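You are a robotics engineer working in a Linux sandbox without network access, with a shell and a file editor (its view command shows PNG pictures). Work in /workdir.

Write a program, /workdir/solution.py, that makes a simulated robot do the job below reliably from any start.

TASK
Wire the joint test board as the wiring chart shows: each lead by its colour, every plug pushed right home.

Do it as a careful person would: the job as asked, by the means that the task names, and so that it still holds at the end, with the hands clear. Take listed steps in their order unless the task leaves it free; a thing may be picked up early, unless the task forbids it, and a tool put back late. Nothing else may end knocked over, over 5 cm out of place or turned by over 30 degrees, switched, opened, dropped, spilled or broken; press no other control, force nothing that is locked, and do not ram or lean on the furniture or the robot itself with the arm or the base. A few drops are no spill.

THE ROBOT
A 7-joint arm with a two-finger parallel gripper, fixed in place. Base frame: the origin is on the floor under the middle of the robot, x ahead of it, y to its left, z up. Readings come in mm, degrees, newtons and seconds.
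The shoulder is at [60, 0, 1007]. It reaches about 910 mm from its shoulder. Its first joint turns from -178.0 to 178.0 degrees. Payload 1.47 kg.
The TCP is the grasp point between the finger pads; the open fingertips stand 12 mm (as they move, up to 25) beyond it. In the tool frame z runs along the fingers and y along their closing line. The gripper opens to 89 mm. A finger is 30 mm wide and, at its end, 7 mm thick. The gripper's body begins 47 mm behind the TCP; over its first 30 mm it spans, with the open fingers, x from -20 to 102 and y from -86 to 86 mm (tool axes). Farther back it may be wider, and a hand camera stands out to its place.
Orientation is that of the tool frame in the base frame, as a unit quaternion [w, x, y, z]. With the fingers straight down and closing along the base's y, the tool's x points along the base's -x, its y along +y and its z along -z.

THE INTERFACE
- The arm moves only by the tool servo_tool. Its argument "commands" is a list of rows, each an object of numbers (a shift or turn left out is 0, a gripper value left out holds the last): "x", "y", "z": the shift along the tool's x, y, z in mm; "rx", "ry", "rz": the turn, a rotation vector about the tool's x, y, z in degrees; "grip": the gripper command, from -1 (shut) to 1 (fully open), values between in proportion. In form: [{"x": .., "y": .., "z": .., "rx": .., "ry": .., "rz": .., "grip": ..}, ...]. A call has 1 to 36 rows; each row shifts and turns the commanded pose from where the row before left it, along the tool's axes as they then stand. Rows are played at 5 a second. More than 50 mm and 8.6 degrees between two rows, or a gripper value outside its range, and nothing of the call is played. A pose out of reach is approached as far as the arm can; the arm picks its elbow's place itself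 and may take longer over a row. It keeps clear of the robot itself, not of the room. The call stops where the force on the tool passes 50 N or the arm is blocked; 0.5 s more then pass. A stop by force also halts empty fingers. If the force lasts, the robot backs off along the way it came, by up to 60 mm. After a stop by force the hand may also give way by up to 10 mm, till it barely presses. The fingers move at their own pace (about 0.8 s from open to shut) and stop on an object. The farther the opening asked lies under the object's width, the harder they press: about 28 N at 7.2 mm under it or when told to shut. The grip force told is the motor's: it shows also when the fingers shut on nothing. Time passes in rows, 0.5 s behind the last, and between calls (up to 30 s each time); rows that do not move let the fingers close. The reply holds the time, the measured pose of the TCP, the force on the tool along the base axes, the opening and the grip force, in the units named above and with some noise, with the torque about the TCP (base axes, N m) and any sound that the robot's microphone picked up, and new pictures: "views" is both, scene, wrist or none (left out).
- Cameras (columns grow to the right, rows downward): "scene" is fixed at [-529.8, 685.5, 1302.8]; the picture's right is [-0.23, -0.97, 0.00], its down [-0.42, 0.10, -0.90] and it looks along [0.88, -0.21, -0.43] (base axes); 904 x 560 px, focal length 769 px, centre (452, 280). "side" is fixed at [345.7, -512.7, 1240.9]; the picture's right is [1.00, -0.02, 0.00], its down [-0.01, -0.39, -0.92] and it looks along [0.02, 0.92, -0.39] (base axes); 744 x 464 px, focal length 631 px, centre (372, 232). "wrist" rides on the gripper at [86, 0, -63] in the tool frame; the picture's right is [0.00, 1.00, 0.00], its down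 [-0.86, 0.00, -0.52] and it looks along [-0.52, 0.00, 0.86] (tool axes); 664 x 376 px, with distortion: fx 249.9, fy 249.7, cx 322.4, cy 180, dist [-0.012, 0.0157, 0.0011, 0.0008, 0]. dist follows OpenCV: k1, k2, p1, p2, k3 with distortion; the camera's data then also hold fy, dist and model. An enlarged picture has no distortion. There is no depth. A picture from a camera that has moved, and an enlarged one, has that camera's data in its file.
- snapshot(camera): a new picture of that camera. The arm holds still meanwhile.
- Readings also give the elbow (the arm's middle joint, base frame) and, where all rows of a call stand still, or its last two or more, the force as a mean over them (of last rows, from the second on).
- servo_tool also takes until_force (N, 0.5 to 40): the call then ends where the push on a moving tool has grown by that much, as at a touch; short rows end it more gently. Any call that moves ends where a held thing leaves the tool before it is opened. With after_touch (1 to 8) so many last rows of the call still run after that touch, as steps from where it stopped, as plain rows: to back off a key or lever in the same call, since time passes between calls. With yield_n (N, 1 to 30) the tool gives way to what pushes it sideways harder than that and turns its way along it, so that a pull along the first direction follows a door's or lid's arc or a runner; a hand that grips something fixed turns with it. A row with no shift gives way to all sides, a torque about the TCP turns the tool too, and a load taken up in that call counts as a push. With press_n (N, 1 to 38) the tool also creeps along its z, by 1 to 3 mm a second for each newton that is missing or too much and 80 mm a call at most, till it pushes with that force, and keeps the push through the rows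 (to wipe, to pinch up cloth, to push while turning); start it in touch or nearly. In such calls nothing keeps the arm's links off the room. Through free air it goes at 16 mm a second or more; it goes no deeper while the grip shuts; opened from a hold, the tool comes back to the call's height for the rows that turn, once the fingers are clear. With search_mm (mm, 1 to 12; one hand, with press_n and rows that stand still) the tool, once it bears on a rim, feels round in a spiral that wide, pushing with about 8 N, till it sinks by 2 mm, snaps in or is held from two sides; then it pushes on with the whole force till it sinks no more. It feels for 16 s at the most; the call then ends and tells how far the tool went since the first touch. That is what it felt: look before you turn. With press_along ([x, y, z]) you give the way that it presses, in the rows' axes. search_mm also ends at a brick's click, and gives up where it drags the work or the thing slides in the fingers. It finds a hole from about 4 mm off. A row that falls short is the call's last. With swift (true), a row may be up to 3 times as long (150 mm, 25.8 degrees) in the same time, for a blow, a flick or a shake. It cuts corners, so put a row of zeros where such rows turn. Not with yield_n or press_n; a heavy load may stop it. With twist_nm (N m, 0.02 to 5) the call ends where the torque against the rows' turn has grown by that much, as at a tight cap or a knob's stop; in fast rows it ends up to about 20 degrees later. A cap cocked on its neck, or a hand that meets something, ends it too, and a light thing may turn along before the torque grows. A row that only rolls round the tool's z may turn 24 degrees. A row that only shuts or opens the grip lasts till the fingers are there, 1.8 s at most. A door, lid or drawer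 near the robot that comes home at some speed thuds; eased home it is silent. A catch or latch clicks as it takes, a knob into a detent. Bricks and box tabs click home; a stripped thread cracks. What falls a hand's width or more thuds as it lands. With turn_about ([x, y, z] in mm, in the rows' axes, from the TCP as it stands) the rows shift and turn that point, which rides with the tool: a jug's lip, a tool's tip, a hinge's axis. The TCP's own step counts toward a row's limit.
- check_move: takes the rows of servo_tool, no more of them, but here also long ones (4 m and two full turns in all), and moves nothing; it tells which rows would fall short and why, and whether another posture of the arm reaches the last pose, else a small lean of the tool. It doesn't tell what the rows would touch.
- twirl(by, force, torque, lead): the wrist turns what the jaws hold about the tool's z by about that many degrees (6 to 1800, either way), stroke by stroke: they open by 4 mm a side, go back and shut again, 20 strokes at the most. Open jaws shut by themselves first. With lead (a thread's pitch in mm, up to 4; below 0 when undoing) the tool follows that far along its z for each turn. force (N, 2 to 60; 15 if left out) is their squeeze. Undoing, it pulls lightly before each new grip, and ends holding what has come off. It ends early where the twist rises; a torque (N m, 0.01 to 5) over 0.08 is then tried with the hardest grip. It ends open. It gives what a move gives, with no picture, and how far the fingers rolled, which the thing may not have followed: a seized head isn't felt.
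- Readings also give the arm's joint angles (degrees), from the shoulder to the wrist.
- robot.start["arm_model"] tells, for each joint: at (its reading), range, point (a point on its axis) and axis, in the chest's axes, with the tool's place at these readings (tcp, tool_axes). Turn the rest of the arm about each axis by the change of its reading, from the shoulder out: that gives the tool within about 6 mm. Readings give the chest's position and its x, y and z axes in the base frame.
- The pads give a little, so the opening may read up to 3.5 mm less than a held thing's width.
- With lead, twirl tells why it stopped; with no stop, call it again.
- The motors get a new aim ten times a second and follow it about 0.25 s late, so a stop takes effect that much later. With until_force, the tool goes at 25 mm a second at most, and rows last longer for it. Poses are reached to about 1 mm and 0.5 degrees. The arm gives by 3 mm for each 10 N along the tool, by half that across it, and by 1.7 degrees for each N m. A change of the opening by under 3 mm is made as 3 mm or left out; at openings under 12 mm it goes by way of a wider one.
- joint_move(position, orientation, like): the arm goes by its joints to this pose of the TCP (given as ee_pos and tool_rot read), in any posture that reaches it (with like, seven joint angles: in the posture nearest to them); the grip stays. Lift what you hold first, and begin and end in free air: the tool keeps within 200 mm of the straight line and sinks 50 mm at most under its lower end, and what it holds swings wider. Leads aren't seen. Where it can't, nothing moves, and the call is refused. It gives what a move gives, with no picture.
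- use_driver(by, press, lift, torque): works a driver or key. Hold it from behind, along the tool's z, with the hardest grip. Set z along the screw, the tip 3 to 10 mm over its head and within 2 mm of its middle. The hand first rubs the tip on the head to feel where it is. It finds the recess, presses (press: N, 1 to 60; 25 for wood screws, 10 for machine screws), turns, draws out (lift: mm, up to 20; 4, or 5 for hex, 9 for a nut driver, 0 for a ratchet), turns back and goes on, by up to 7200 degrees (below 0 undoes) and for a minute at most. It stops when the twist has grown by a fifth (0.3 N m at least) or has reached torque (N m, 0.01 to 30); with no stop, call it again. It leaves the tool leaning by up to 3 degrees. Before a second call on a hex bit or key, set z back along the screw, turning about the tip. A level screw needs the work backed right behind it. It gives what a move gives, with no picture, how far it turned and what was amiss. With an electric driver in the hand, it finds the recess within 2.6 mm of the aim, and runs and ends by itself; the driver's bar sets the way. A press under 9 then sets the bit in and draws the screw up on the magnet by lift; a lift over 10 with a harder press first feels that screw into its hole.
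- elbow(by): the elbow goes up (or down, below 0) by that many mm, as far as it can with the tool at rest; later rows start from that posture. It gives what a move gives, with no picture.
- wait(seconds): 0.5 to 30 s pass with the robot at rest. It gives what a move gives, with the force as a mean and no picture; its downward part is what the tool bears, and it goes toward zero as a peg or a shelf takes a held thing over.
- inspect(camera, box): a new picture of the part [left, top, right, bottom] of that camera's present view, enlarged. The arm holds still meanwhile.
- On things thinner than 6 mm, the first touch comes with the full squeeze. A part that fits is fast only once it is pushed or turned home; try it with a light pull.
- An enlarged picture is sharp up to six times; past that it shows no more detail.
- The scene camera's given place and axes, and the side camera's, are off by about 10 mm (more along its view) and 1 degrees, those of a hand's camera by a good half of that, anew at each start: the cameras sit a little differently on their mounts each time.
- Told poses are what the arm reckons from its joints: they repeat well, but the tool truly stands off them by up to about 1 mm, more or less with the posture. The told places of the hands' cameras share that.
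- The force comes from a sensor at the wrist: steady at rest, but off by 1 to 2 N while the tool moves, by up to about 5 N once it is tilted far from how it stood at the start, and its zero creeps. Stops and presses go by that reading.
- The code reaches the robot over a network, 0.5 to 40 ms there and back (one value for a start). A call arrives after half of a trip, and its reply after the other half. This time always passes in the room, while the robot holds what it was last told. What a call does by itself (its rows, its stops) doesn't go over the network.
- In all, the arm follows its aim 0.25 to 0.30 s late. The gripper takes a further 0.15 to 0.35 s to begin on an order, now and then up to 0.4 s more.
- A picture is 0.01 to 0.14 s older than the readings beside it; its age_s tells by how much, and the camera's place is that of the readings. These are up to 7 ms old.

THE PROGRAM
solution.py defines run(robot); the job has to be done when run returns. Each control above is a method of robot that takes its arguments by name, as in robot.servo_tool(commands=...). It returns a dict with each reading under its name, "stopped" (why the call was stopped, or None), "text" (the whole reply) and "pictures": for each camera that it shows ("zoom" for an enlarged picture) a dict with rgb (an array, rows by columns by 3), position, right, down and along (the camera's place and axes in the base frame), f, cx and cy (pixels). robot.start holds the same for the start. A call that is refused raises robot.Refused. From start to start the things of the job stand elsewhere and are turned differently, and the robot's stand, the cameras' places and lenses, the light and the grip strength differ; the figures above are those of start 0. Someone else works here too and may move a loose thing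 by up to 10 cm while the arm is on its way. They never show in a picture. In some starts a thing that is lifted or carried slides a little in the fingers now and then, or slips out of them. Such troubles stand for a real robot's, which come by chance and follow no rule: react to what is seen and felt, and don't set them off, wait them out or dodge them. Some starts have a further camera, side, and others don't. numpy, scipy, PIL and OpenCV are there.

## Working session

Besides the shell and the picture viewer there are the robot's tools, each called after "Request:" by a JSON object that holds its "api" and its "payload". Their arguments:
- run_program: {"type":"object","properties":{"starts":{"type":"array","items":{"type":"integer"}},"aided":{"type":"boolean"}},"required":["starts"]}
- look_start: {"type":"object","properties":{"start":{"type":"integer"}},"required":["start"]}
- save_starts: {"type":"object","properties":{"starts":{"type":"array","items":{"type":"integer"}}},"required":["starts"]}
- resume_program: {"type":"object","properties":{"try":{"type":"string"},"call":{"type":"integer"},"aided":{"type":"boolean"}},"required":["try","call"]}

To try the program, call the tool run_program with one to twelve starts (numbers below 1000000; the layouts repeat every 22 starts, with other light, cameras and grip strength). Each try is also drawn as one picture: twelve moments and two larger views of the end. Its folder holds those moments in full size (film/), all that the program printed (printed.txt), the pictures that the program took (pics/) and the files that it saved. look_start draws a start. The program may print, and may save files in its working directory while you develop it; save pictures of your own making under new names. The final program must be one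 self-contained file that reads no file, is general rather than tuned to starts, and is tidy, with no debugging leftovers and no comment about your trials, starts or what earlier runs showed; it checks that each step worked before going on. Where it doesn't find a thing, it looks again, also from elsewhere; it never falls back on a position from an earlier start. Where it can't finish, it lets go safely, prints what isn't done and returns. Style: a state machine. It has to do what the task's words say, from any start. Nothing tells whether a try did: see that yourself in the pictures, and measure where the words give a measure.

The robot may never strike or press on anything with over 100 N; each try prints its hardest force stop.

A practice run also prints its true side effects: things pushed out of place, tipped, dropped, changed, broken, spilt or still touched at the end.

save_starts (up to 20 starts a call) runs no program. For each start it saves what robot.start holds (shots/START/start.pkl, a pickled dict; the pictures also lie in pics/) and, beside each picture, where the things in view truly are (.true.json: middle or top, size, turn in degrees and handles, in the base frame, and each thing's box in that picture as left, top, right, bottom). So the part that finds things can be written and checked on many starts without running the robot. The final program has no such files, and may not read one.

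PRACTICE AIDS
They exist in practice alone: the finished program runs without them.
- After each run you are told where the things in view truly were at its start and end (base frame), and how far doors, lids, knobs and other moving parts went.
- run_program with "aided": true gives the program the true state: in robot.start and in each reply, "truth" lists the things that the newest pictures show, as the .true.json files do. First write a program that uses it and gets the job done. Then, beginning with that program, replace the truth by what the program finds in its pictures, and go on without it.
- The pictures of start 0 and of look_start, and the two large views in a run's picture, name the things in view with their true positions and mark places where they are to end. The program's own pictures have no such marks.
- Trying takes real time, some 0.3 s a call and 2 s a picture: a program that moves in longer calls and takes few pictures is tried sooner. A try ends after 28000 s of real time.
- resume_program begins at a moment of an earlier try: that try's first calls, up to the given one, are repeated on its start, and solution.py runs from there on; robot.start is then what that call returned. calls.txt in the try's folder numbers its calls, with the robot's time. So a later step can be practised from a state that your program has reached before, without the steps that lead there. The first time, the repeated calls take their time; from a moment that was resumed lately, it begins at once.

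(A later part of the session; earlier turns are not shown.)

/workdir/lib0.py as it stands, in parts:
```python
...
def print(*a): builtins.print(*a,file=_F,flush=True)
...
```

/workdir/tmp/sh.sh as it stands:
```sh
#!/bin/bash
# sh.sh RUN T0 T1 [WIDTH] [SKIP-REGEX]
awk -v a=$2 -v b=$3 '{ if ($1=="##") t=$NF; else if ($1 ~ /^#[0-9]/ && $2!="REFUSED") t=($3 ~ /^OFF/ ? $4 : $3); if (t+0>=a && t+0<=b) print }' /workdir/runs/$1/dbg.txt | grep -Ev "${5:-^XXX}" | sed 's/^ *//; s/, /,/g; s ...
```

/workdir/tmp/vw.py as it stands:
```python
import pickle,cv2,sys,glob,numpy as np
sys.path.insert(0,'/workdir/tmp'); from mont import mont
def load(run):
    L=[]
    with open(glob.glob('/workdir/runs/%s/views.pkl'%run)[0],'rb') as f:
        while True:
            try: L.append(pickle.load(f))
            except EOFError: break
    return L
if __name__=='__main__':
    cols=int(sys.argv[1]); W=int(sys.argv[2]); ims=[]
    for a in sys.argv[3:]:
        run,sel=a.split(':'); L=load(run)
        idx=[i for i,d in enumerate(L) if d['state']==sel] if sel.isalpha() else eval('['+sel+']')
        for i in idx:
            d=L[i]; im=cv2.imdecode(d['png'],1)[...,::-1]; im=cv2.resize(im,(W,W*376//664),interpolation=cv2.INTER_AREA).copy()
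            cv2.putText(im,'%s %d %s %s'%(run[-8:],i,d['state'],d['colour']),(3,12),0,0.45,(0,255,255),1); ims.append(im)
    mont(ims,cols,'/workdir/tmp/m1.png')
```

```bash
cd /workdir/tmp && cp -r ../src src_015 && python3 sm.py 015_start0,015_start3,015_start12,015_start14; cat ../runs/015_start0/printed.txt | tail -5; ls ../runs/015_start0 ../runs/015_start0/film
```

```text
== 015_start0
SURVEY
36 red POWE F[0.97 [337,-235,16]L1;0.97 [380,-257,16]L0] +3 +4 (c6 th28 d-0.0 w14.0) spot[10,-160] land(10,-165,17)t48 S:[-0.1 -0.3 -0. ] sw-15 H0.98/28 SNAP
109 red 24 F[0.91 [-5,-143,14]L35] +3 +4 (c6 th28 d6.0 w14.0) S:[ 0. -0. -0.] sw45 H0.96/27 SNAP
152 gre DRIV F[0.93 [212,-173,15]L2;0.87 [169,-150,16]L-5] +3 +4 (c7 th28 d0.0 w16.1) spot[66,-158] land(100,-113,10)t79 REF S:[-0.1 -0.6 -0. ] sw0 H0.81/26 nosnap SNAP
234 gre JOIN REF REF F[0.88 [137,-107,9]L-0] UNPLUG <pop> spot[44,-178] land(-4,-186,10)t79 S:[-0.2 -0.4 -0. ] sw0 H0.83/23 nosnap SNAP
326 gre JOIN F[0.92 [121,-136,9]L0] +3 +4 (c19 th24 d0.0 w14.5) S:[ 0.3 0.7 -0. ] sw90 H0.79/17 nosnap nosnap H0.74/22 H0.81/22 nosnap nosnap H0.76/21 SNAP
402 yel CHA F[0.97 [253,-193,16]L1;0.97 [296,-215,16]L1] +3 +4 (c5 th28 d0.0 w14.0) spot[228,-64] land(231,-66,22)t59 S:[ 0.2 -0.4 -0. ] sw30 H0.98/25 SNAP
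484 yel CURR F[0.96 [182,-53,21]L17] +3 +4 (c8 th28 d6.0 w14.0) S:[ 0.1 -0.3 -0. ] sw-15 H0.99/28 SNAP
531 blu FORC REF F[0.96 [421,-278,16]L2;0.96 [464,-299,16]L1] +3 +4 (c5 th28 d0.0 w14.0) spot[250,80] land(268,65,9)t78 S:[-0. 0. -0.] sw45 H0.98/22 nosnap SNAP
612 blu CHB F[0.96 [203,85,11]L-15] +3 +4 (c8 th28 d0.0 w14.0) S:[-0. -0. -0.] sw30 H0.98/28 SNAP
655 blu CHECK doubt:grey nosnap
685 blu CHECK
== 015_start3
SURVEY
41 red POWE F[0.95 [427,-61,16]L-1;0.96 [474,-66,16]L-1] +3 +4 (c7 th28 d-0.0 w14.4) spot[196,-116] land(198,-108,17)t48 S:[-0.3 -0.1] sw0 H0.98/28 SNAP
116 red 24 F[] F[0.57 [147,-22,35]L51] +3 +4 (c8 th28 d-0.0 w0.0)
152 red 24 F[0.85 [152,-18,16]L48] +3 +4 (c13 th34 d1.5 w14.0) S:[ 0.1 -1.7] sw-30 H0.92/35 nosnap nosnap H0.91/39 H0.87/40 SNAP
228 gre DRIV F[0.84 [288,-44,16]L1;0.83 [240,-38,17]L-5] +3 +4 (c5 th28 d0.0 w16.0) spot[192,-116] land(208,-95,10)t79 S:[ 0.3 -2.6] sw0 H0.82/24 nosnap SNAP
307 gre JOIN F[0.89 [197,-82,16]L28] +3 +4 (c10 th28 d6.0 w16.0) S:[-0.1 -3.2] sw0 H0.85/26 nosnap SNAP
353 yel CHA F[0.96 [334,-49,16]L1;0.96 [382,-55,16]L1] +3 +4 (c5 th28 d-0.0 w14.0) spot[254,-34] land(257,-32,22)t59 S:[ 0.4 -2.] sw-15 H0.94/25 SNAP
428 yel CURR F[0.94 [243,-39,18]L11] +3 +4 (c1 th28 d6.0 w14.0) S:[ 0.1 -3.] sw0 H0.90/28 nosnap nosnap H0.90/25 nosnap nosnap H0.89/21 nosnap nosnap H0.91/16 nosnap nosnap PUT_BACK SET_DOWN SURVEY
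547 yel CURR F[0.93 [180,-21,12]L26] +3 +4 (c2 th28 d6.0 w14.0) S:[ 0.1 -0.2] sw0 H0.93/27 SNAP
587 blu FORC F[0.95 [521,-66,16]L2;0.95 [568,-71,16]L1] +3 +4 (c9 th28 d-0.0 w14.4) spot[266,80] land(271,78,17)t82 S:[0. 0. 0.] sw45 H0.96/28 SNAP
670 blu CHB F[0.93 [214,89,10]L-0] +3 +4 (c22 th24 d1.5 w14.0) S:[0. 0. 0.] sw-15 H0.93/20 SNAP
718 blu CHECK doubt:grey nosnap
747 blu CHECK doubt:grey nosnap
778 blu CHECK
== 015_start12
SURVEY
42 red POWE F[1.00 [475,125,16]L1;0.99 [431,106,16]L1] +3 +4 (c5 th28 d-0.0 w14.1) spot[12,-158] land(0,-169,10)t77 S:[-0.5 -0.4 -0. ] sw0 H0.98/25 SNAP
122 red 24 F[0.96 [-9,-222,8]L-1] +3 +4 (c7 th28 d-0.0 w14.4) S:[ 0. 0. -0.] sw45 H0.97/28 nosnap SNAP
188 gre DRIV F[0.89 [304,48,16]L1;0.66 [259,31,18]L-26] +3 +4 (c4 th28 d1.5 w16.0) spot[66,-156] land(173,-123,12)t76 S:[-0.3 -0.8 -0. ] sw0 H0.76/23 nosnap SNAP
275 gre JOIN F[] F[0.90 [-14,-119,14]L20;0.57 [37,-43,14]L-22] +3 +4 (c25 th28 d1.5 w16.0) S:[-1.1 -0.4 -0. ] sw0 H0.78/24 nosnap SNAP
332 yel CHA F[0.99 [390,87,17]L-1;0.99 [346,67,17]L0] +3 +4 (c6 th28 d0.0 w14.1) spot[224,-58] land(235,-69,14)t60 S:[-0.6 -0.3 -0. ] sw0 H0.98/27 nosnap SNAP
408 yel CURR REF REF F[0.97 [200,-57,12]L13] +3 +4 (c7 th28 d6.0 w14.1) S:[-0.4 -0.5 -0. ] sw0 H0.96/30 SNAP
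453 blu FORC F[0.95 [517,144,15]L2;0.95 [560,164,17]L2] +3 +4 (c7 th28 d0.0 w14.1) spot[252,80] land(257,83,22)t60 S:[ 0. 0. -0.] sw30 H0.95/28 SNAP
529 blu CHB F[0.95 [279,121,16]L1] +3 +4 (c6 th28 d-0.0 w14.1) S:[ 0. -0. -0.] sw-15 H0.94/28 nosnap SNAP
577 blu CHECK REF doubt:red
604 blu CHECK doubt:grey nosnap
632 blu CHECK
== 015_start14
SURVEY
37 red POWE F[0.96 [475,-104,16]L-1;0.96 [428,-101,16]L-0] +3 +4 (c18 th16 d-0.0 w14.1) spot[18,-152] land(18,-168,11)t72 S:[-0.7 0. -0. ] sw-15 H0.96/16 SNAP
112 red 24 F[0.90 [-8,-138,13]L38] +3 +4 (c8 th28 d6.0 w14.1) S:[-0. 0. -0.] sw45 H0.97/28 nosnap SNAP
170 gre DRIV F[0.83 [287,-95,16]L1;0.84 [239,-93,16]L-5] +3 +4 (c10 th24 d0.0 w16.0) spot[78,-152] land(127,-111,10)t79 S:[-0.7 -0.2 -0. ] sw0 H0.83/23 nosnap SNAP
250 gre JOIN F[0.82 [157,-106,12]L7] UNPLUG <pop> spot[108,-152] land(68,-166,10)t79 S:[-0.4 -0.3 -0. ] sw0 H0.81/29 SNAP
336 gre JOIN F[0.82 [139,-147,9]L2] +3 +4 (c34 th24 d-1.5 w14.1) S:[-0. 0.3 -0. ] sw90 H0.78/24 nosnap nosnap H0.77/25 nosnap nosnap H0.84/34 nosnap nosnap H0.84/37 nosnap nosnap PUT_BACK SET_DOWN SURVEY
494 gre JOIN F[0.90 [88,-118,10]L18] +3 +4 (c31 th28 d-1.5 w18.1)
516 gre JOIN F[0.89 [88,-119,10]L17] +3 +4 (c42 th20 d-1.5 w16.8) PUT_BACK SET_DOWN SURVEY
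576 gre JOIN F[0.89 [85,-117,11]L17] +3 +4 (c45 th28 d-3.0 w0.0)
601 gre JOIN F[0.88 [94,-113,10]L18] UNPLUG <pop> spot[70,-154] land(24,-169,13)t72 S:[-0.2 -0.] sw0 H0.82/29 SNAP
683 gre JOIN F[] F[] F[] F[] UNPLUG <pop> spot[162,-158] land(19,-187,-75)t15 S:[-0.1 0.2] sw0 H0.84/30 SNAP
786 gre JOIN F[] F[0.71 [239,-135,18]L-20] LOST(c37 th24 d-3.0)
817 gre JOIN F[0.57 [253,-135,33]L78] LOST(c12 th28 d6.0)
838 gre JOIN F[] F[0.58 [239,-135,14]L10] F[] F[] UNPLUG <pop> spot[132,-154] land(-9,-179,-74)t18 S:[-0.1 -0.3] sw0 H0.84/29 SNAP
943 gre JOIN F[] F[] F[] F[]
t 694.6 survey:None@32 unplug:grey@276 check:blue@685
../runs/015_start0:
calls.txt
dbg.txt
film
film.png
map.png
pics
printed.txt
solution.py
views.pkl

../runs/015_start0/film:
00_0s.png
01_17s.png
02_53s.png
03_84s.png
04_113s.png
05_158s.png
06_204s.png
07_284s.png
08_363s.png
09_461s.png
10_637s.png
11_695s.png
```

View /workdir/start0/pics/000_side.png

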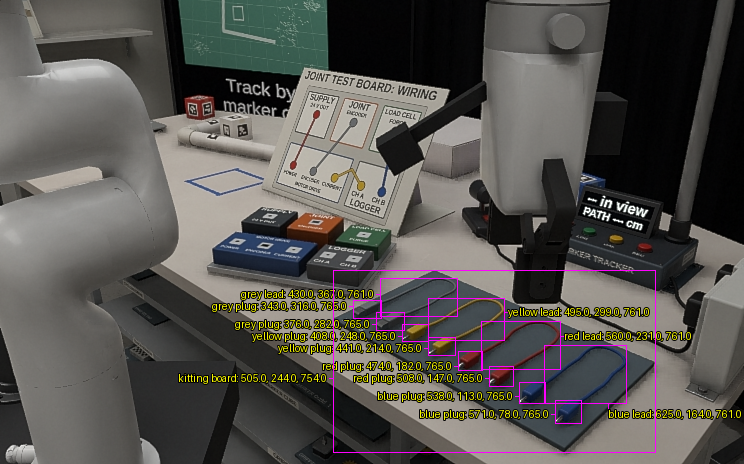

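```bash
cd /workdir/tmp && ./sh.sh 015_start3 116 152 200 | head -40; python3 - <<'E'
from vw import load
L=load('015_start3')
print([(i,d['state'][:3],d['colour'][:1] if d['colour'] else '',round(d['time'])) for i,d in enumerate(L) if 110<d['time']<200 or 440<d['time']<515])
E
```

```text
#68 leg 116.7 [-109,-166,230] az88 t66 J [95,0,11,133,-89,54,126] F1 w 32  [([151,-18,18],63,42),([-105,-51,57],-45,3)]
#69 leg 118.1 [-42,-174,238] az80 t45 J [93,-4,10,128,-58,62,92] F0 w 32  [([151,-18,18],63,42),([-105,-51,57],-45,3)]
#70 leg 119.5 [26,-181,239] az87 t26 J [89,-13,1,132,-35,58,62] F0 w 32  [([151,-18,18],63,42),([-105,-51,57],-45,3)]
#71 leg 121 [94,-189,230] az97 t20 J [70,-28,2,148,-8,42,24] F0 w 32  [([151,-18,18],63,42),([-105,-51,57],-45,3)]
look 12 320
#74 leg 123.9 [313,-161,230] az97 t20 J [35,-28,0,148,10,42,-24] F0 w 32  [([151,-18,18],63,42),([-105,-51,57],-45,3)]
look 13 320
> find_plugs []
#77 leg 127.3 [109,-130,230] az123 t20 J [62,-18,1,139,9,39,-22] F0 w 32  [([151,-18,18],63,42),([-105,-51,57],-45,3)]
look 14 540
#80 leg 130.2 [-75,-250,230] az123 t20 J [92,-18,3,139,-8,40,21] F0 w 32  [([151,-18,18],63,42),([-105,-51,57],-45,3)]
look 15 540
> find_plugs ['0.57 [147,-22,35] az-174 lean51 roll-2']
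> plan_grasp cost 6 w14 [147,-22,35] az-174 lean51 roll-2 theta 28 depth 1.5
## pick red 24 V OUT 131.2
#83 grip 134.4 [-77,-250,230] az123 t20 J [92,-17,3,139,-7,40,21] F0 w 32  [([151,-18,18],63,42),([-105,-51,57],-45,3)]
#84 leg 136.1 [6,-172,233] az144 t11 J [74,-11,3,129,5,52,-25] F1 w 32  [([151,-18,18],63,42),([-105,-51,57],-45,3)]
#85 leg 137.7 [90,-95,235] az166 t12 J [67,1,-7,114,14,63,-67] F0 w 32  [([151,-18,18],63,42),([-105,-51,57],-45,3)]
#86 leg 139.3 [172,-17,234] az-172 t23 J [44,16,1,96,23,74,-105] F0 w 32  [([151,-18,18],63,42),([-105,-51,57],-45,3)]
#88 move 142.1 [172,-16,107] az-172 t23 J [43,24,4,106,26,57,-113] F0 w 32  [([151,-18,18],63,42),([-105,-51,57],-45,3)]
look 16 120
> fit_nearby alone 0.67 [151,-19,24] az-176 lean51 roll-10 | joint [149,-20,32] az-176 lean51 roll-6
> plan_grasp cost 9 w14 [149,-20,32] az-176 lean51 roll-6 theta 28 depth -0
> look_closer True views 3
#90 move 144 [163,-15,75] az-171 t23 J [44,29,4,103,25,57,-112] F0 w 32  [([151,-18,18],63,42),([-105,-51,57],-45,3)]
look 17 120
> fit_nearby alone 0.64 [151,-19,21] az-176 lean51 roll-9 | joint [149,-20,29] az-176 lean52 roll-5
> plan_grasp cost 8 w14 [149,-20,29] az-176 lean52 roll-5 theta 28 depth -0
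> look_closer True views 4
#92 move 146.6 [157,-18,57] az-172 t24 J [44,30,5,105,26,54,-112] F0 w 32  [([151,-18,18],63,42),([-105,-51,57],-45,3)]
#93 grip 148 [158,-16,59] az-172 t24 J [44,30,5,105,26,54,-112] F3 w 0  [([152,-19,18],66,42),([-105,-51,57],-46,3)]
#94 grip 149.4 [157,-17,57] az-172 t23 J [44,30,5,105,26,54,-112] F0 w 32  [([152,-19,18],66,42),([-105,-51,57],-46,3)]
#95 move 151.6 [196,-7,169] az-172 t23 J [40,23,4,96,22,70,-109] F0 w 32  [([152,-19,18],66,42),([-105,-51,57],-46,3)]
## choose red 24 V OUT 151.6
## find red 24 V OUT 151.6
[(12, 'fin', 'r', 122), (13, 'fin', 'r', 125), (14, 'fin', 'r', 128), (15, 'fin', 'r', 131), (16, 'pic', 'r', 142), (17, 'pic', 'r', 144), (18, 'fin', 'r', 157), (19, 'fin', 'r', 160), (20, 'pic', 'r', 170), (21, 'pic', 'r', 172), (22, 'car', 'r', 187), (23, 'ins', 'r', 189), (46, 'pic', 'y', 445), (47, 'pic', 'y', 447), (48, 'car', 'y', 461), (49, 'ins', 'y', 463), (50, 'ins', 'y', 473), (51, 'ins', 'y', 483), (52, 'ins', 'y', 494)]
```

```bash
cd /workdir/tmp && python3 vw.py 3 440 015_start3:12,13,16,22,48,49,50,52,53
```

```text
(no output)
```

View /workdir/tmp/m1.png

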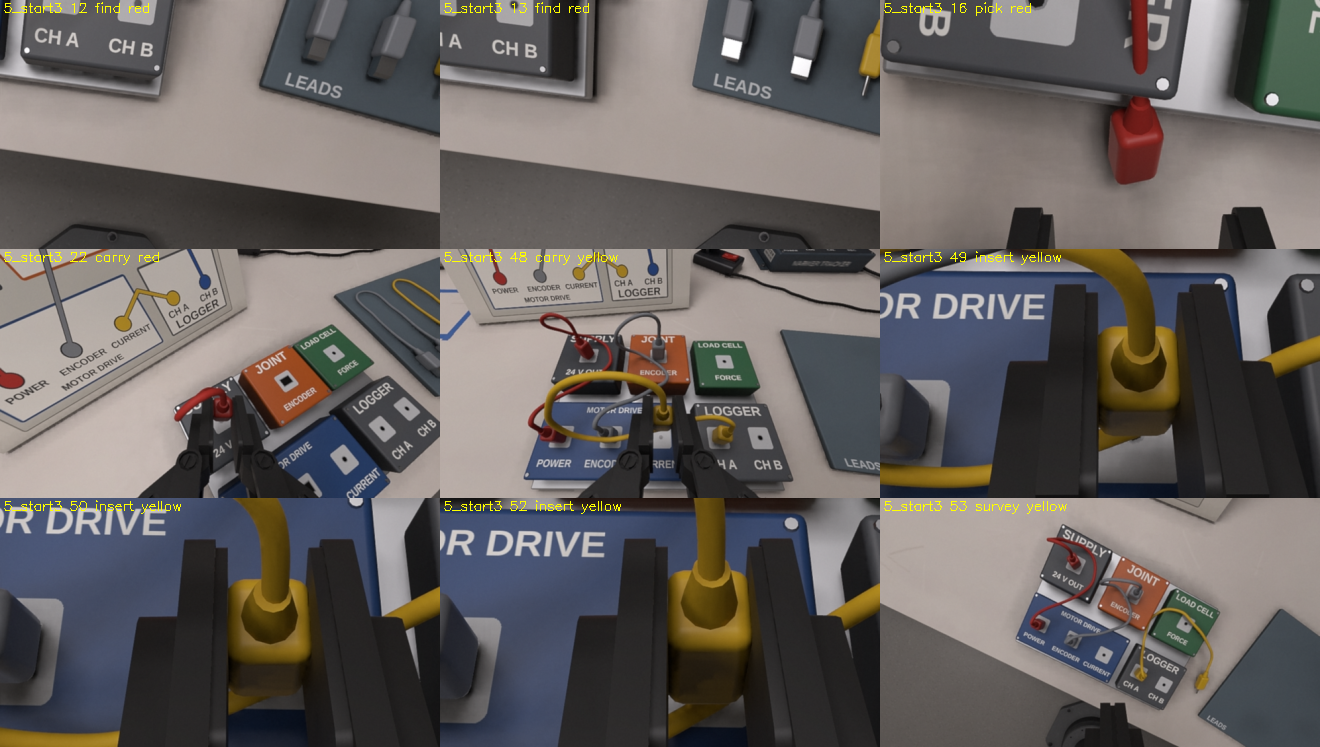

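```bash
cd /workdir/tmp && cat lay2.py | head -50; python3 - <<'E'
import json,glob
T=json.load(open('/workdir/shots/3/pics/000_scene.true.json'))
print(str(T)[:900])
print([t['name'] for t in (T if isinstance(T,list) else T['things'])])
E
```

```text
from dv import *
ims=[]
for i in range(22):
    s=pickle.load(open(f'/workdir/shots/{i}/start.pkl','rb')); k=Kinematics(s); v=View(s['pictures']['scene'])
    b=spot_board(v,k.shoulder)
    P=b.outer(grid(np.arange(-330,450,3.),np.arange(260,-300,-3.),[0])[:,:,0])
    im=np.clip(v.sample(v.rgb,P)*1.2,0,255).astype(np.uint8).transpose(1,0,2)[...,::-1].copy()
    f=lambda p:(int((p[0]+330)/3),int((260-p[1])/3))
    cv2.rectangle(im,f((-140,100)),f((140,-100)),(0,255,0),1)
    o=b.inner(k.shoulder); cv2.circle(im,f(o),int(700/3),(0,0,255),1); cv2.circle(im,f(o),int(400/3),(0,0,255),1)
    cv2.putText(im,str(i),(3,14),0,0.5,(0,255,255),2)
    ims.append(im)
mont(ims,5,'/workdir/tmp/m1.png')
{'time_s': 0.0, 'things': [{'name': 'red lead', 'centre': [619.0, 275.0, 761.0], 'corners': [[653.0, 324.0, 760.0], [546.0, 246.0, 765.0], [576.0, 209.0, 765.0], [672.0, 294.0, 760.0]], 'top_z': 765.0, 'box': [554, 238, 635, 280]}, {'name': 'red plug', 'centre': [530.0, 233.0, 765.0], 'size': [14.0, 14.0, 46.0], 'yaw': -51.0, 'tilt': 90, 'foot_top_z': [758.0, 772.0], 'box': [616, 278, 642, 294]}, {'name': 'red plug', 'centre': [560.0, 196.0, 765.0], 'size': [14.0, 14.0, 46.0], 'yaw': -51.0, 'tilt': 90, 'foot_top_z': [758.0, 772.0], 'box': [634, 265, 660, 281]}, {'name': 'grey lead', 'centre': [501.0, 421.0, 761.0], 'corners': [[535.0, 473.0, 760.0], [428.0, 392.0, 765.0], [458.0, 355.0, 765.0], [557.0, 444.0, 760.0]], 'top_z': 765.0, 'box': [473, 285, 560, 336]}, {'name': 'grey plug', 'centre': [410.0, 378.0, 765.0], 'size': [16.0, 14.0, 50.0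], 'yaw': -51.0, 'tilt': 90, 'foot_top_z': [75
['red lead', 'red plug', 'red plug', 'grey lead', 'grey plug', 'grey plug', 'yellow lead', 'yellow plug', 'yellow plug', 'blue lead', 'blue plug', 'blue plug', 'kitting board']
```

```bash
cd /workdir/tmp && python3 sm.py 015_start2,015_start15,015_start18,015_start21 | cut -c1-260
```

```text
== 015_start2
SURVEY
39 red POWE F[0.95 [445,-83,16]L0;0.95 [397,-81,16]L0] +3 +4 (c14 th20 d0.0 w14.0) spot[30,-134] land(26,-138,16)t51 S:[-0. -0.5 -0. ] sw-15 H0.99/18 SNAP
112 red 24 F[0.89 [15,-135,14]L40] +3 +4 (c8 th28 d6.0 w14.0) S:[ 0. -0. -0.] sw45 H0.99/30 nosnap SNAP
168 gre DRIV F[0.83 [209,-71,23]L-18;0.79 [257,-74,18]L-3] LOST(c18 th28 d3.0)
194 gre DRIV F[0.88 [209,-71,17]L-3;0.80 [257,-74,16]L-0] +3 +4 (c10 th24 d3.0 w16.4) spot[82,-136] land(145,-110,11)t78 S:[-0.2 -1. -0. ] sw0 H0.89/41 H0.79/40 nosnap nosnap H0.76/40 nosnap nosnap H0.76/41 nosnap nosnap SET_DOWN SURVEY
370 gre DRIV F[0.93 [151,-104,8]L0] F[0.74 [149,-106,8]L-4;0.69 [217,-111,20]L-4] LOST(c18 th28 d3.0)
398 gre DRIV F[0.80 [150,-104,9]L-16;0.61 [206,-113,20]L-36] F[0.68 [200,-113,2]L-2;0.62 [152,-105,11]L-5] F[0.79 [150,-104,9]L-16;0.73 [202,-113,8]L-6] F[0.85 [152,-105,6]L4;0.67 [204,-113,17]L15] LOST(c13 th28 d6.0)
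447 gre DRIV F[0.79 [151,-104,8]L-4;0.57 [200,-112,19]L-11] LOST(c20 th28 d3.0)
470 gre DRIV F[0.80 [150,-104,10]L-15;0.62 [205,-113,19]L-39] F[0.67 [152,-105,11]L-7;0.57 [211,-111,15]L-33] F[0.79 [150,-104,9]L-17;0.74 [209,-112,23]L-27] F[0.85 [152,-105,6]L4;0.68 [199,-113,16]L19] F[] F[] F[]
523 gre DRIV F[] F[0.80 [150,-104,8]L-11;0.76 [214,-113,27]L73] LOST(c9 th28 d6.0)
552 gre DRIV F[0.79 [150,-104,9]L-15] F[0.72 [206,-112,7]L-14;0.66 [152,-105,12]L-5] F[0.80 [150,-104,9]L-15;0.76 [213,-113,23]L-24] LOST(c32 th20 d1.5)
593 gre DRIV F[0.79 [150,-104,8]L-13;0.64 [211,-113,18]L-22] F[0.64 [147,-105,12]L10;0.60 [217,-110,20]L-13] LOST(c24 th28 d-0.0)
620 yel CHA F[0.95 [346,-79,17]L-0;0.94 [298,-76,17]L1] +3 +4 (c11 th24 d-0.0 w14.0) spot[222,-28] land(221,-24,21)t63 S:[-0.2 -0.7 -0. ] sw-30 H0.98/24 SNAP
692 yel CURR F[0.93 [211,-32,19]L20] +3 +4 (c1 th28 d6.0 w14.0) S:[ 0.2 -0.5 -0. ] sw-15 H0.97/28 nosnap nosnap H0.98/25 SNAP
747 blu FORC F[0.95 [486,-86,15]L2;0.95 [534,-89,16]L1] +3 +4 (c20 th16 d0.0 w14.0) spot[272,50] land(277,52,16)t87 S:[ 0.7 0.1 -0. ] sw45 H0.99/16 SNAP
828 blu CHB F[0.92 [215,75,15]L2] +3 +4 (c29 th5 d1.5 w14.0) S:[-0. -0. -0.] sw75 H0.99/4 nosnap SNAP
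875 blu CHECK
== 015_start15
SURVEY
40 red POWE F[0.96 [421,-132,16]L-1;0.96 [374,-122,16]L0] +3 +4 (c6 th28 d0.0 w13.9) spot[72,-144] land(72,-147,17)t48 S:[ 0.4 0.1 -0. ] sw-0 H0.99/27 SNAP
113 red 24 REF REF F[0.89 [49,-115,13]L34] +3 +4 (c18 th28 d1.5 w14.5) S:[ 0. 0. -0.] sw45 H0.97/24 SNAP
164 gre DRIV F[0.89 [238,-90,17]L1;0.85 [192,-79,21]L-13] +3 +4 (c7 th28 d0.0 w15.9) spot[86,-146] land(98,-115,10)t79 S:[ 0.2 0.2 -0. ] sw-0 H0.77/23 nosnap nosnap H0.71/23 SNAP short
260 gre JOIN REF short REF short F[0.82 [133,-107,9]L0] UNPLUG REF REF
281 gre JOIN REF F[0.82 [133,-107,9]L-0] UNPLUG REF REF
299 gre JOIN REF F[0.81 [133,-108,9]L1] UNPLUG REF REF
318 gre JOIN REF F[0.84 [133,-107,9]L1] UNPLUG REF REF
336 gre JOIN REF F[0.84 [133,-107,9]L2] UNPLUG REF REF
355 gre JOIN REF F[0.83 [133,-108,9]L1] UNPLUG REF REF
374 gre JOIN REF F[0.83 [133,-107,9]L2] UNPLUG REF REF
392 gre JOIN REF F[0.82 [133,-108,9]L1] UNPLUG REF REF
411 gre JOIN REF F[0.83 [133,-107,9]L1] UNPLUG REF REF
430 gre JOIN REF F[0.82 [133,-108,9]L2] UNPLUG REF REF
448 gre JOIN REF F[0.83 [133,-107,9]L2] UNPLUG REF REF
467 yel CHA F[0.96 [283,-101,17]L1;0.96 [329,-111,16]L1] +3 +4 (c5 th28 d-0.0 w13.9) spot[224,-50] land(226,-50,22)t59 S:[ 0.1 0.5 -0. ] sw-15 H0.99/25 nosnap SNAP
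542 yel CURR REF F[0.94 [215,-54,19]L17] +3 +4 (c2 th28 d6.0 w13.9) S:[ 0.3 -0.2 -0. ] sw-0 H0.99/28 SNAP
588 blu FORC F[0.95 [466,-143,15]L2;0.95 [513,-154,15]L2] +3 +4 (c6 th28 d-0.0 w13.9) spot[252,50] land(259,40,15)t88 S:[-0.2 0. -0. ] sw45 H0.99/21 SNAP
670 blu CHB F[0.90 [213,62,15]L-2] +3 +4 (c7 th28 d-0.0 w14.5) S:[-0. 0. -0.] sw75 H0.99/25 SNAP
720 blu CHECK
== 015_start18
SURVEY
37 red POWE F[0.96 [369,-181,17]L1;0.96 [416,-190,16]L0] +3 +4 (c5 th28 d-0.0 w14.4) spot[12,-158] land(11,-162,18)t50 S:[ 1.1 -1.7] sw-15 H0.99/28 SNAP
110 red 24 F[0.90 [-5,-145,14]L36] +3 +4 (c5 th28 d6.0 w14.0) S:[-0. 0. 0.] sw45 H0.99/28 SNAP
156 gre DRIV F[0.84 [184,-148,18]L4;0.82 [231,-156,19]L-4] +3 +4 (c4 th28 d1.5 w16.4) spot[66,-158] land(-92,-219,-80)t17 S:[ 0.9 -2.3] sw0 H0.80/28 SNAP
234 gre JOIN F[] F[] F[] F[] UNPLUG <pop> spot[46,-176] land(-15,-115,12)t79 S:[ 1.5 -1.9] sw0 H0.76/29 nosnap SNAP
341 gre JOIN F[0.73 [55,-164,11]L6] +1 +2 (c17 th28 d1.5 w14.0) S:[0.5 0.1] sw90 H0.76/27 SNAP
384 yel CHA F[0.96 [324,-173,17]L-1;0.96 [277,-165,17]L1] +3 +4 (c5 th28 d0.0 w14.0) spot[224,-50] land(224,-47,24)t58 S:[ 1.5 -2.1] sw-15 H1.00/28 SNAP
464 yel CURR F[0.93 [212,-51,19]L17] +3 +4 (c0 th28 d6.0 w14.0) S:[ 1.5 -2.] sw-15 H0.98/27 SNAP
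509 blu FORC F[0.96 [509,-207,16]L2;0.95 [462,-198,15]L2] +3 +4 (c7 th28 d0.0 w14.0) spot[250,80] land(257,78,12)t75 S:[ 0. -0. 0.] sw45 H0.99/28 SNAP
590 blu CHB F[0.90 [204,90,10]L-17] UNPLUG <pop> spot[280,80] land(273,73,11)t81 S:[ 0. -0. 0.] sw45 H0.98/28 SNAP
676 blu CHB F[0.95 [212,87,8]L-4] LOST(None)
699 blu CHB F[0.92 [211,88,11]L-23] UNPLUG <pop> spot[238,-18] short short land(170,63,30)t5 S:[ 0. -0. 0.] sw30 H0.96/29 nosnap SNAP
778 blu CHB F[0.87 [148,61,20]L46] UNPLUG <pop> spot[274,64] land(262,55,10)t83 S:[ 0. -0. 0.] sw30 H0.97/28 SNAP
869 blu CHB F[0.84 [223,69,8]L-1] LOST(None)
889 blu CHB F[0.88 [223,69,8]L-6] UNPLUG <pop> spot[304,64]
== 015_start21
SURVEY
38 red POWE F[1.00 [444,-62,16]L1;1.00 [492,-60,16]L1] +3 +4 (c4 th28 d0.0 w14.0) spot[12,-158] land(11,-163,17)t48 S:[-0. -0.5] sw-15 H0.98/27 SNAP
109 red 24 F[0.89 [-4,-145,13]L35] +3 +4 (c6 th28 d6.0 w14.0) S:[-0. 0. 0.] sw75 H0.99/28 nosnap SNAP
155 gre DRIV F[0.92 [305,-70,16]L1;0.89 [256,-72,15]L2] +3 +4 (c4 th28 d1.5 w16.0) spot[66,-158] land(66,-120,10)t81 S:[-0.1 -0.3] sw0 H0.74/20 nosnap nosnap H0.76/18 nosnap nosnap H0.70/17 nosnap nosnap H0.75/14 nosnap nosnap SET_DOWN SURVEY
310 gre DRIV F[0.87 [140,-108,10]L1] F[0.62 [265,-112,12]L-3] LOST(c40 th28 d-3.0)
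334 gre DRIV F[0.75 [139,-107,10]L3] F[0.63 [276,-107,23]L48] F[0.80 [139,-106,13]L-14] F[0.81 [140,-108,9]L1] F[] F[] F[0.86 [-43,-24,52]L10] +3 +4 (c6 th28 d4.5 w16.0) spot[96,-158] land(64,-189,10)t79 S:[-0.1 -0.7] sw0 H0.75/27 nosnap SNAP
454 gre JOIN F[0.88 [150,-112,9]L-0] UNPLUG <pop> spot[44,-178] land(13,-213,10)t79 S:[-0.2 -0.3] sw0 H0.80/29 nosnap SNAP
539 gre JOIN F[0.84 [145,-108,9]L1] UNPLUG <pop> spot[126,-160] land(88,-193,10)t79 S:[-0.2 -0.3] sw0 H0.80/28 nosnap SNAP
624 gre JOIN F[0.81 [143,-136,9]L1] +3 +4 (c25 th24 d-1.5 w14.4) S:[ 0.4 -0.1] sw90 H0.75/24 nosnap nosnap H0.76/21 H0.82/22 nosnap nosnap H0.76/20 PUT_BACK SET_DOWN SURVEY
732 gre JOIN F[0.88 [146,-129,17]L26] +3 +4 (c18 th28 d6.0 w14.0) S:[ 0.4 -0.1 -0. ] sw90 H0.78/28 SNAP
772 yel CHA F[0.99 [398,-65,16]L0;0.99 [350,-68,16]L-0] +3 +4 (c4 th28 d-0.0 w14.0) spot[196,-140] land(200,-155,14)t60 S:[ 0.4 -0.1 -0. ] sw-0 H0.99/28 SNAP
847 yel CURR F[0.99 [171,-104,10]L3] +3 +4 (c36 th28 d-3.0 w16.0)
874 yel CURR F[0.96 [167,-105,12]L4] LOST(None)
892 yel CURR F[0.96 [167,-105,12]L4] LOST(None)
912 yel CURR F[0.96 [167,-105,12]L4] F[1.00 [167,-105,11]L4] F[0.67 [61,-54,61]L-5;0.64 [167,-106,11]L1] LOST(c11 th28 d6.0)
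944 yel CURR F[0.86 [167,-105,9]L5] F[1.00 [167,-105,11]L4] F[0.74 [68,-47,51]L-2;0.64 [167,-106,11]L0] F[0.58 [63,-53,53]L-10]
```

```bash
cd /workdir/tmp && python3 t27.py
```

```text
_start0 23 16 fit 0.81 th 26/28 tilt fit 3 true 2 centre err [-1.5 -0.4 -0.1] guess err [-2.   0.1 -0.5]
_start0 33 14 fit 0.79 th 17/24 tilt fit 7 true 1 centre err [ 0.5  1.1 -1.7] guess err [ 1.1  0.5 -1.2]
start12 23 16 fit 0.76 th 23/28 tilt fit 5 true 3 centre err [-0.9  0.3 -0.9] guess err [-0.8  0.4 -1.3]
start12 31 16 fit 0.78 th 24/28 tilt fit 4 true 2 centre err [-1.  -0.2 -0.7] guess err [-1.1 -0.1 -0.9]
start14 23 16 fit 0.83 th 23/24 tilt fit 1 true 1 centre err [-0.6 -0.7  1.6] guess err [-0.9  0.5  0.9]
start14 33 14 fit 0.78 th 24/24 tilt fit 0 true 1 centre err [ 1.5 -0.3  0. ] guess err [ 1.9  0.2 -0.6]
start15 23 16 fit 0.77 th 23/28 tilt fit 5 true 3 centre err [-0.2  0.6  0.9] guess err [-0.2 -0.  -0.6]
start18 23 16 fit 0.80 th 28/28 tilt fit 1 true 0 centre err [-1.5  2.1 -1.1] guess err [-1.5  3.  -2.3]
start18 39 14 fit 0.76 th 27/28 tilt fit 1 true 1 centre err [-2.8  0.3 -1.3] guess err [-3.1  0.6 -2. ]
_start2 26 16 fit 0.89 th 41/24 tilt fit 18 true 2 centre err [2.4 0.6 5.1] guess err [ 2.1  0.1 -1. ]
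start21 23 16 fit 0.74 th 20/28 tilt fit 8 true 1 centre err [-1.  -0.7 -1.3] guess err [-0.2  0.2 -1. ]
start21 69 14 fit 0.75 th 24/24 tilt fit 0 true 0 centre err [ 0.8 -0.5  0.2] guess err [ 1.3 -0.2 -0.9]
_start3 31 16 fit 0.82 th 24/28 tilt fit 4 true 3 centre err [-0.  -1.3  0.4] guess err [-0.3 -0.2 -0.9]
_start3 37 16 fit 0.85 th 26/28 tilt fit 2 true 2 centre err [ 0.3 -2.1  0.2] guess err [ 0.8 -0.5  0.1]
{'name': 'grey plug', 'centre': [295.0, 607.0, 844.0], 'size': [16.0, 14.0, 50.0], 'yaw': -45.0, 'tilt': 2, 'foot_top_z': [818.0, 869.0]}
```

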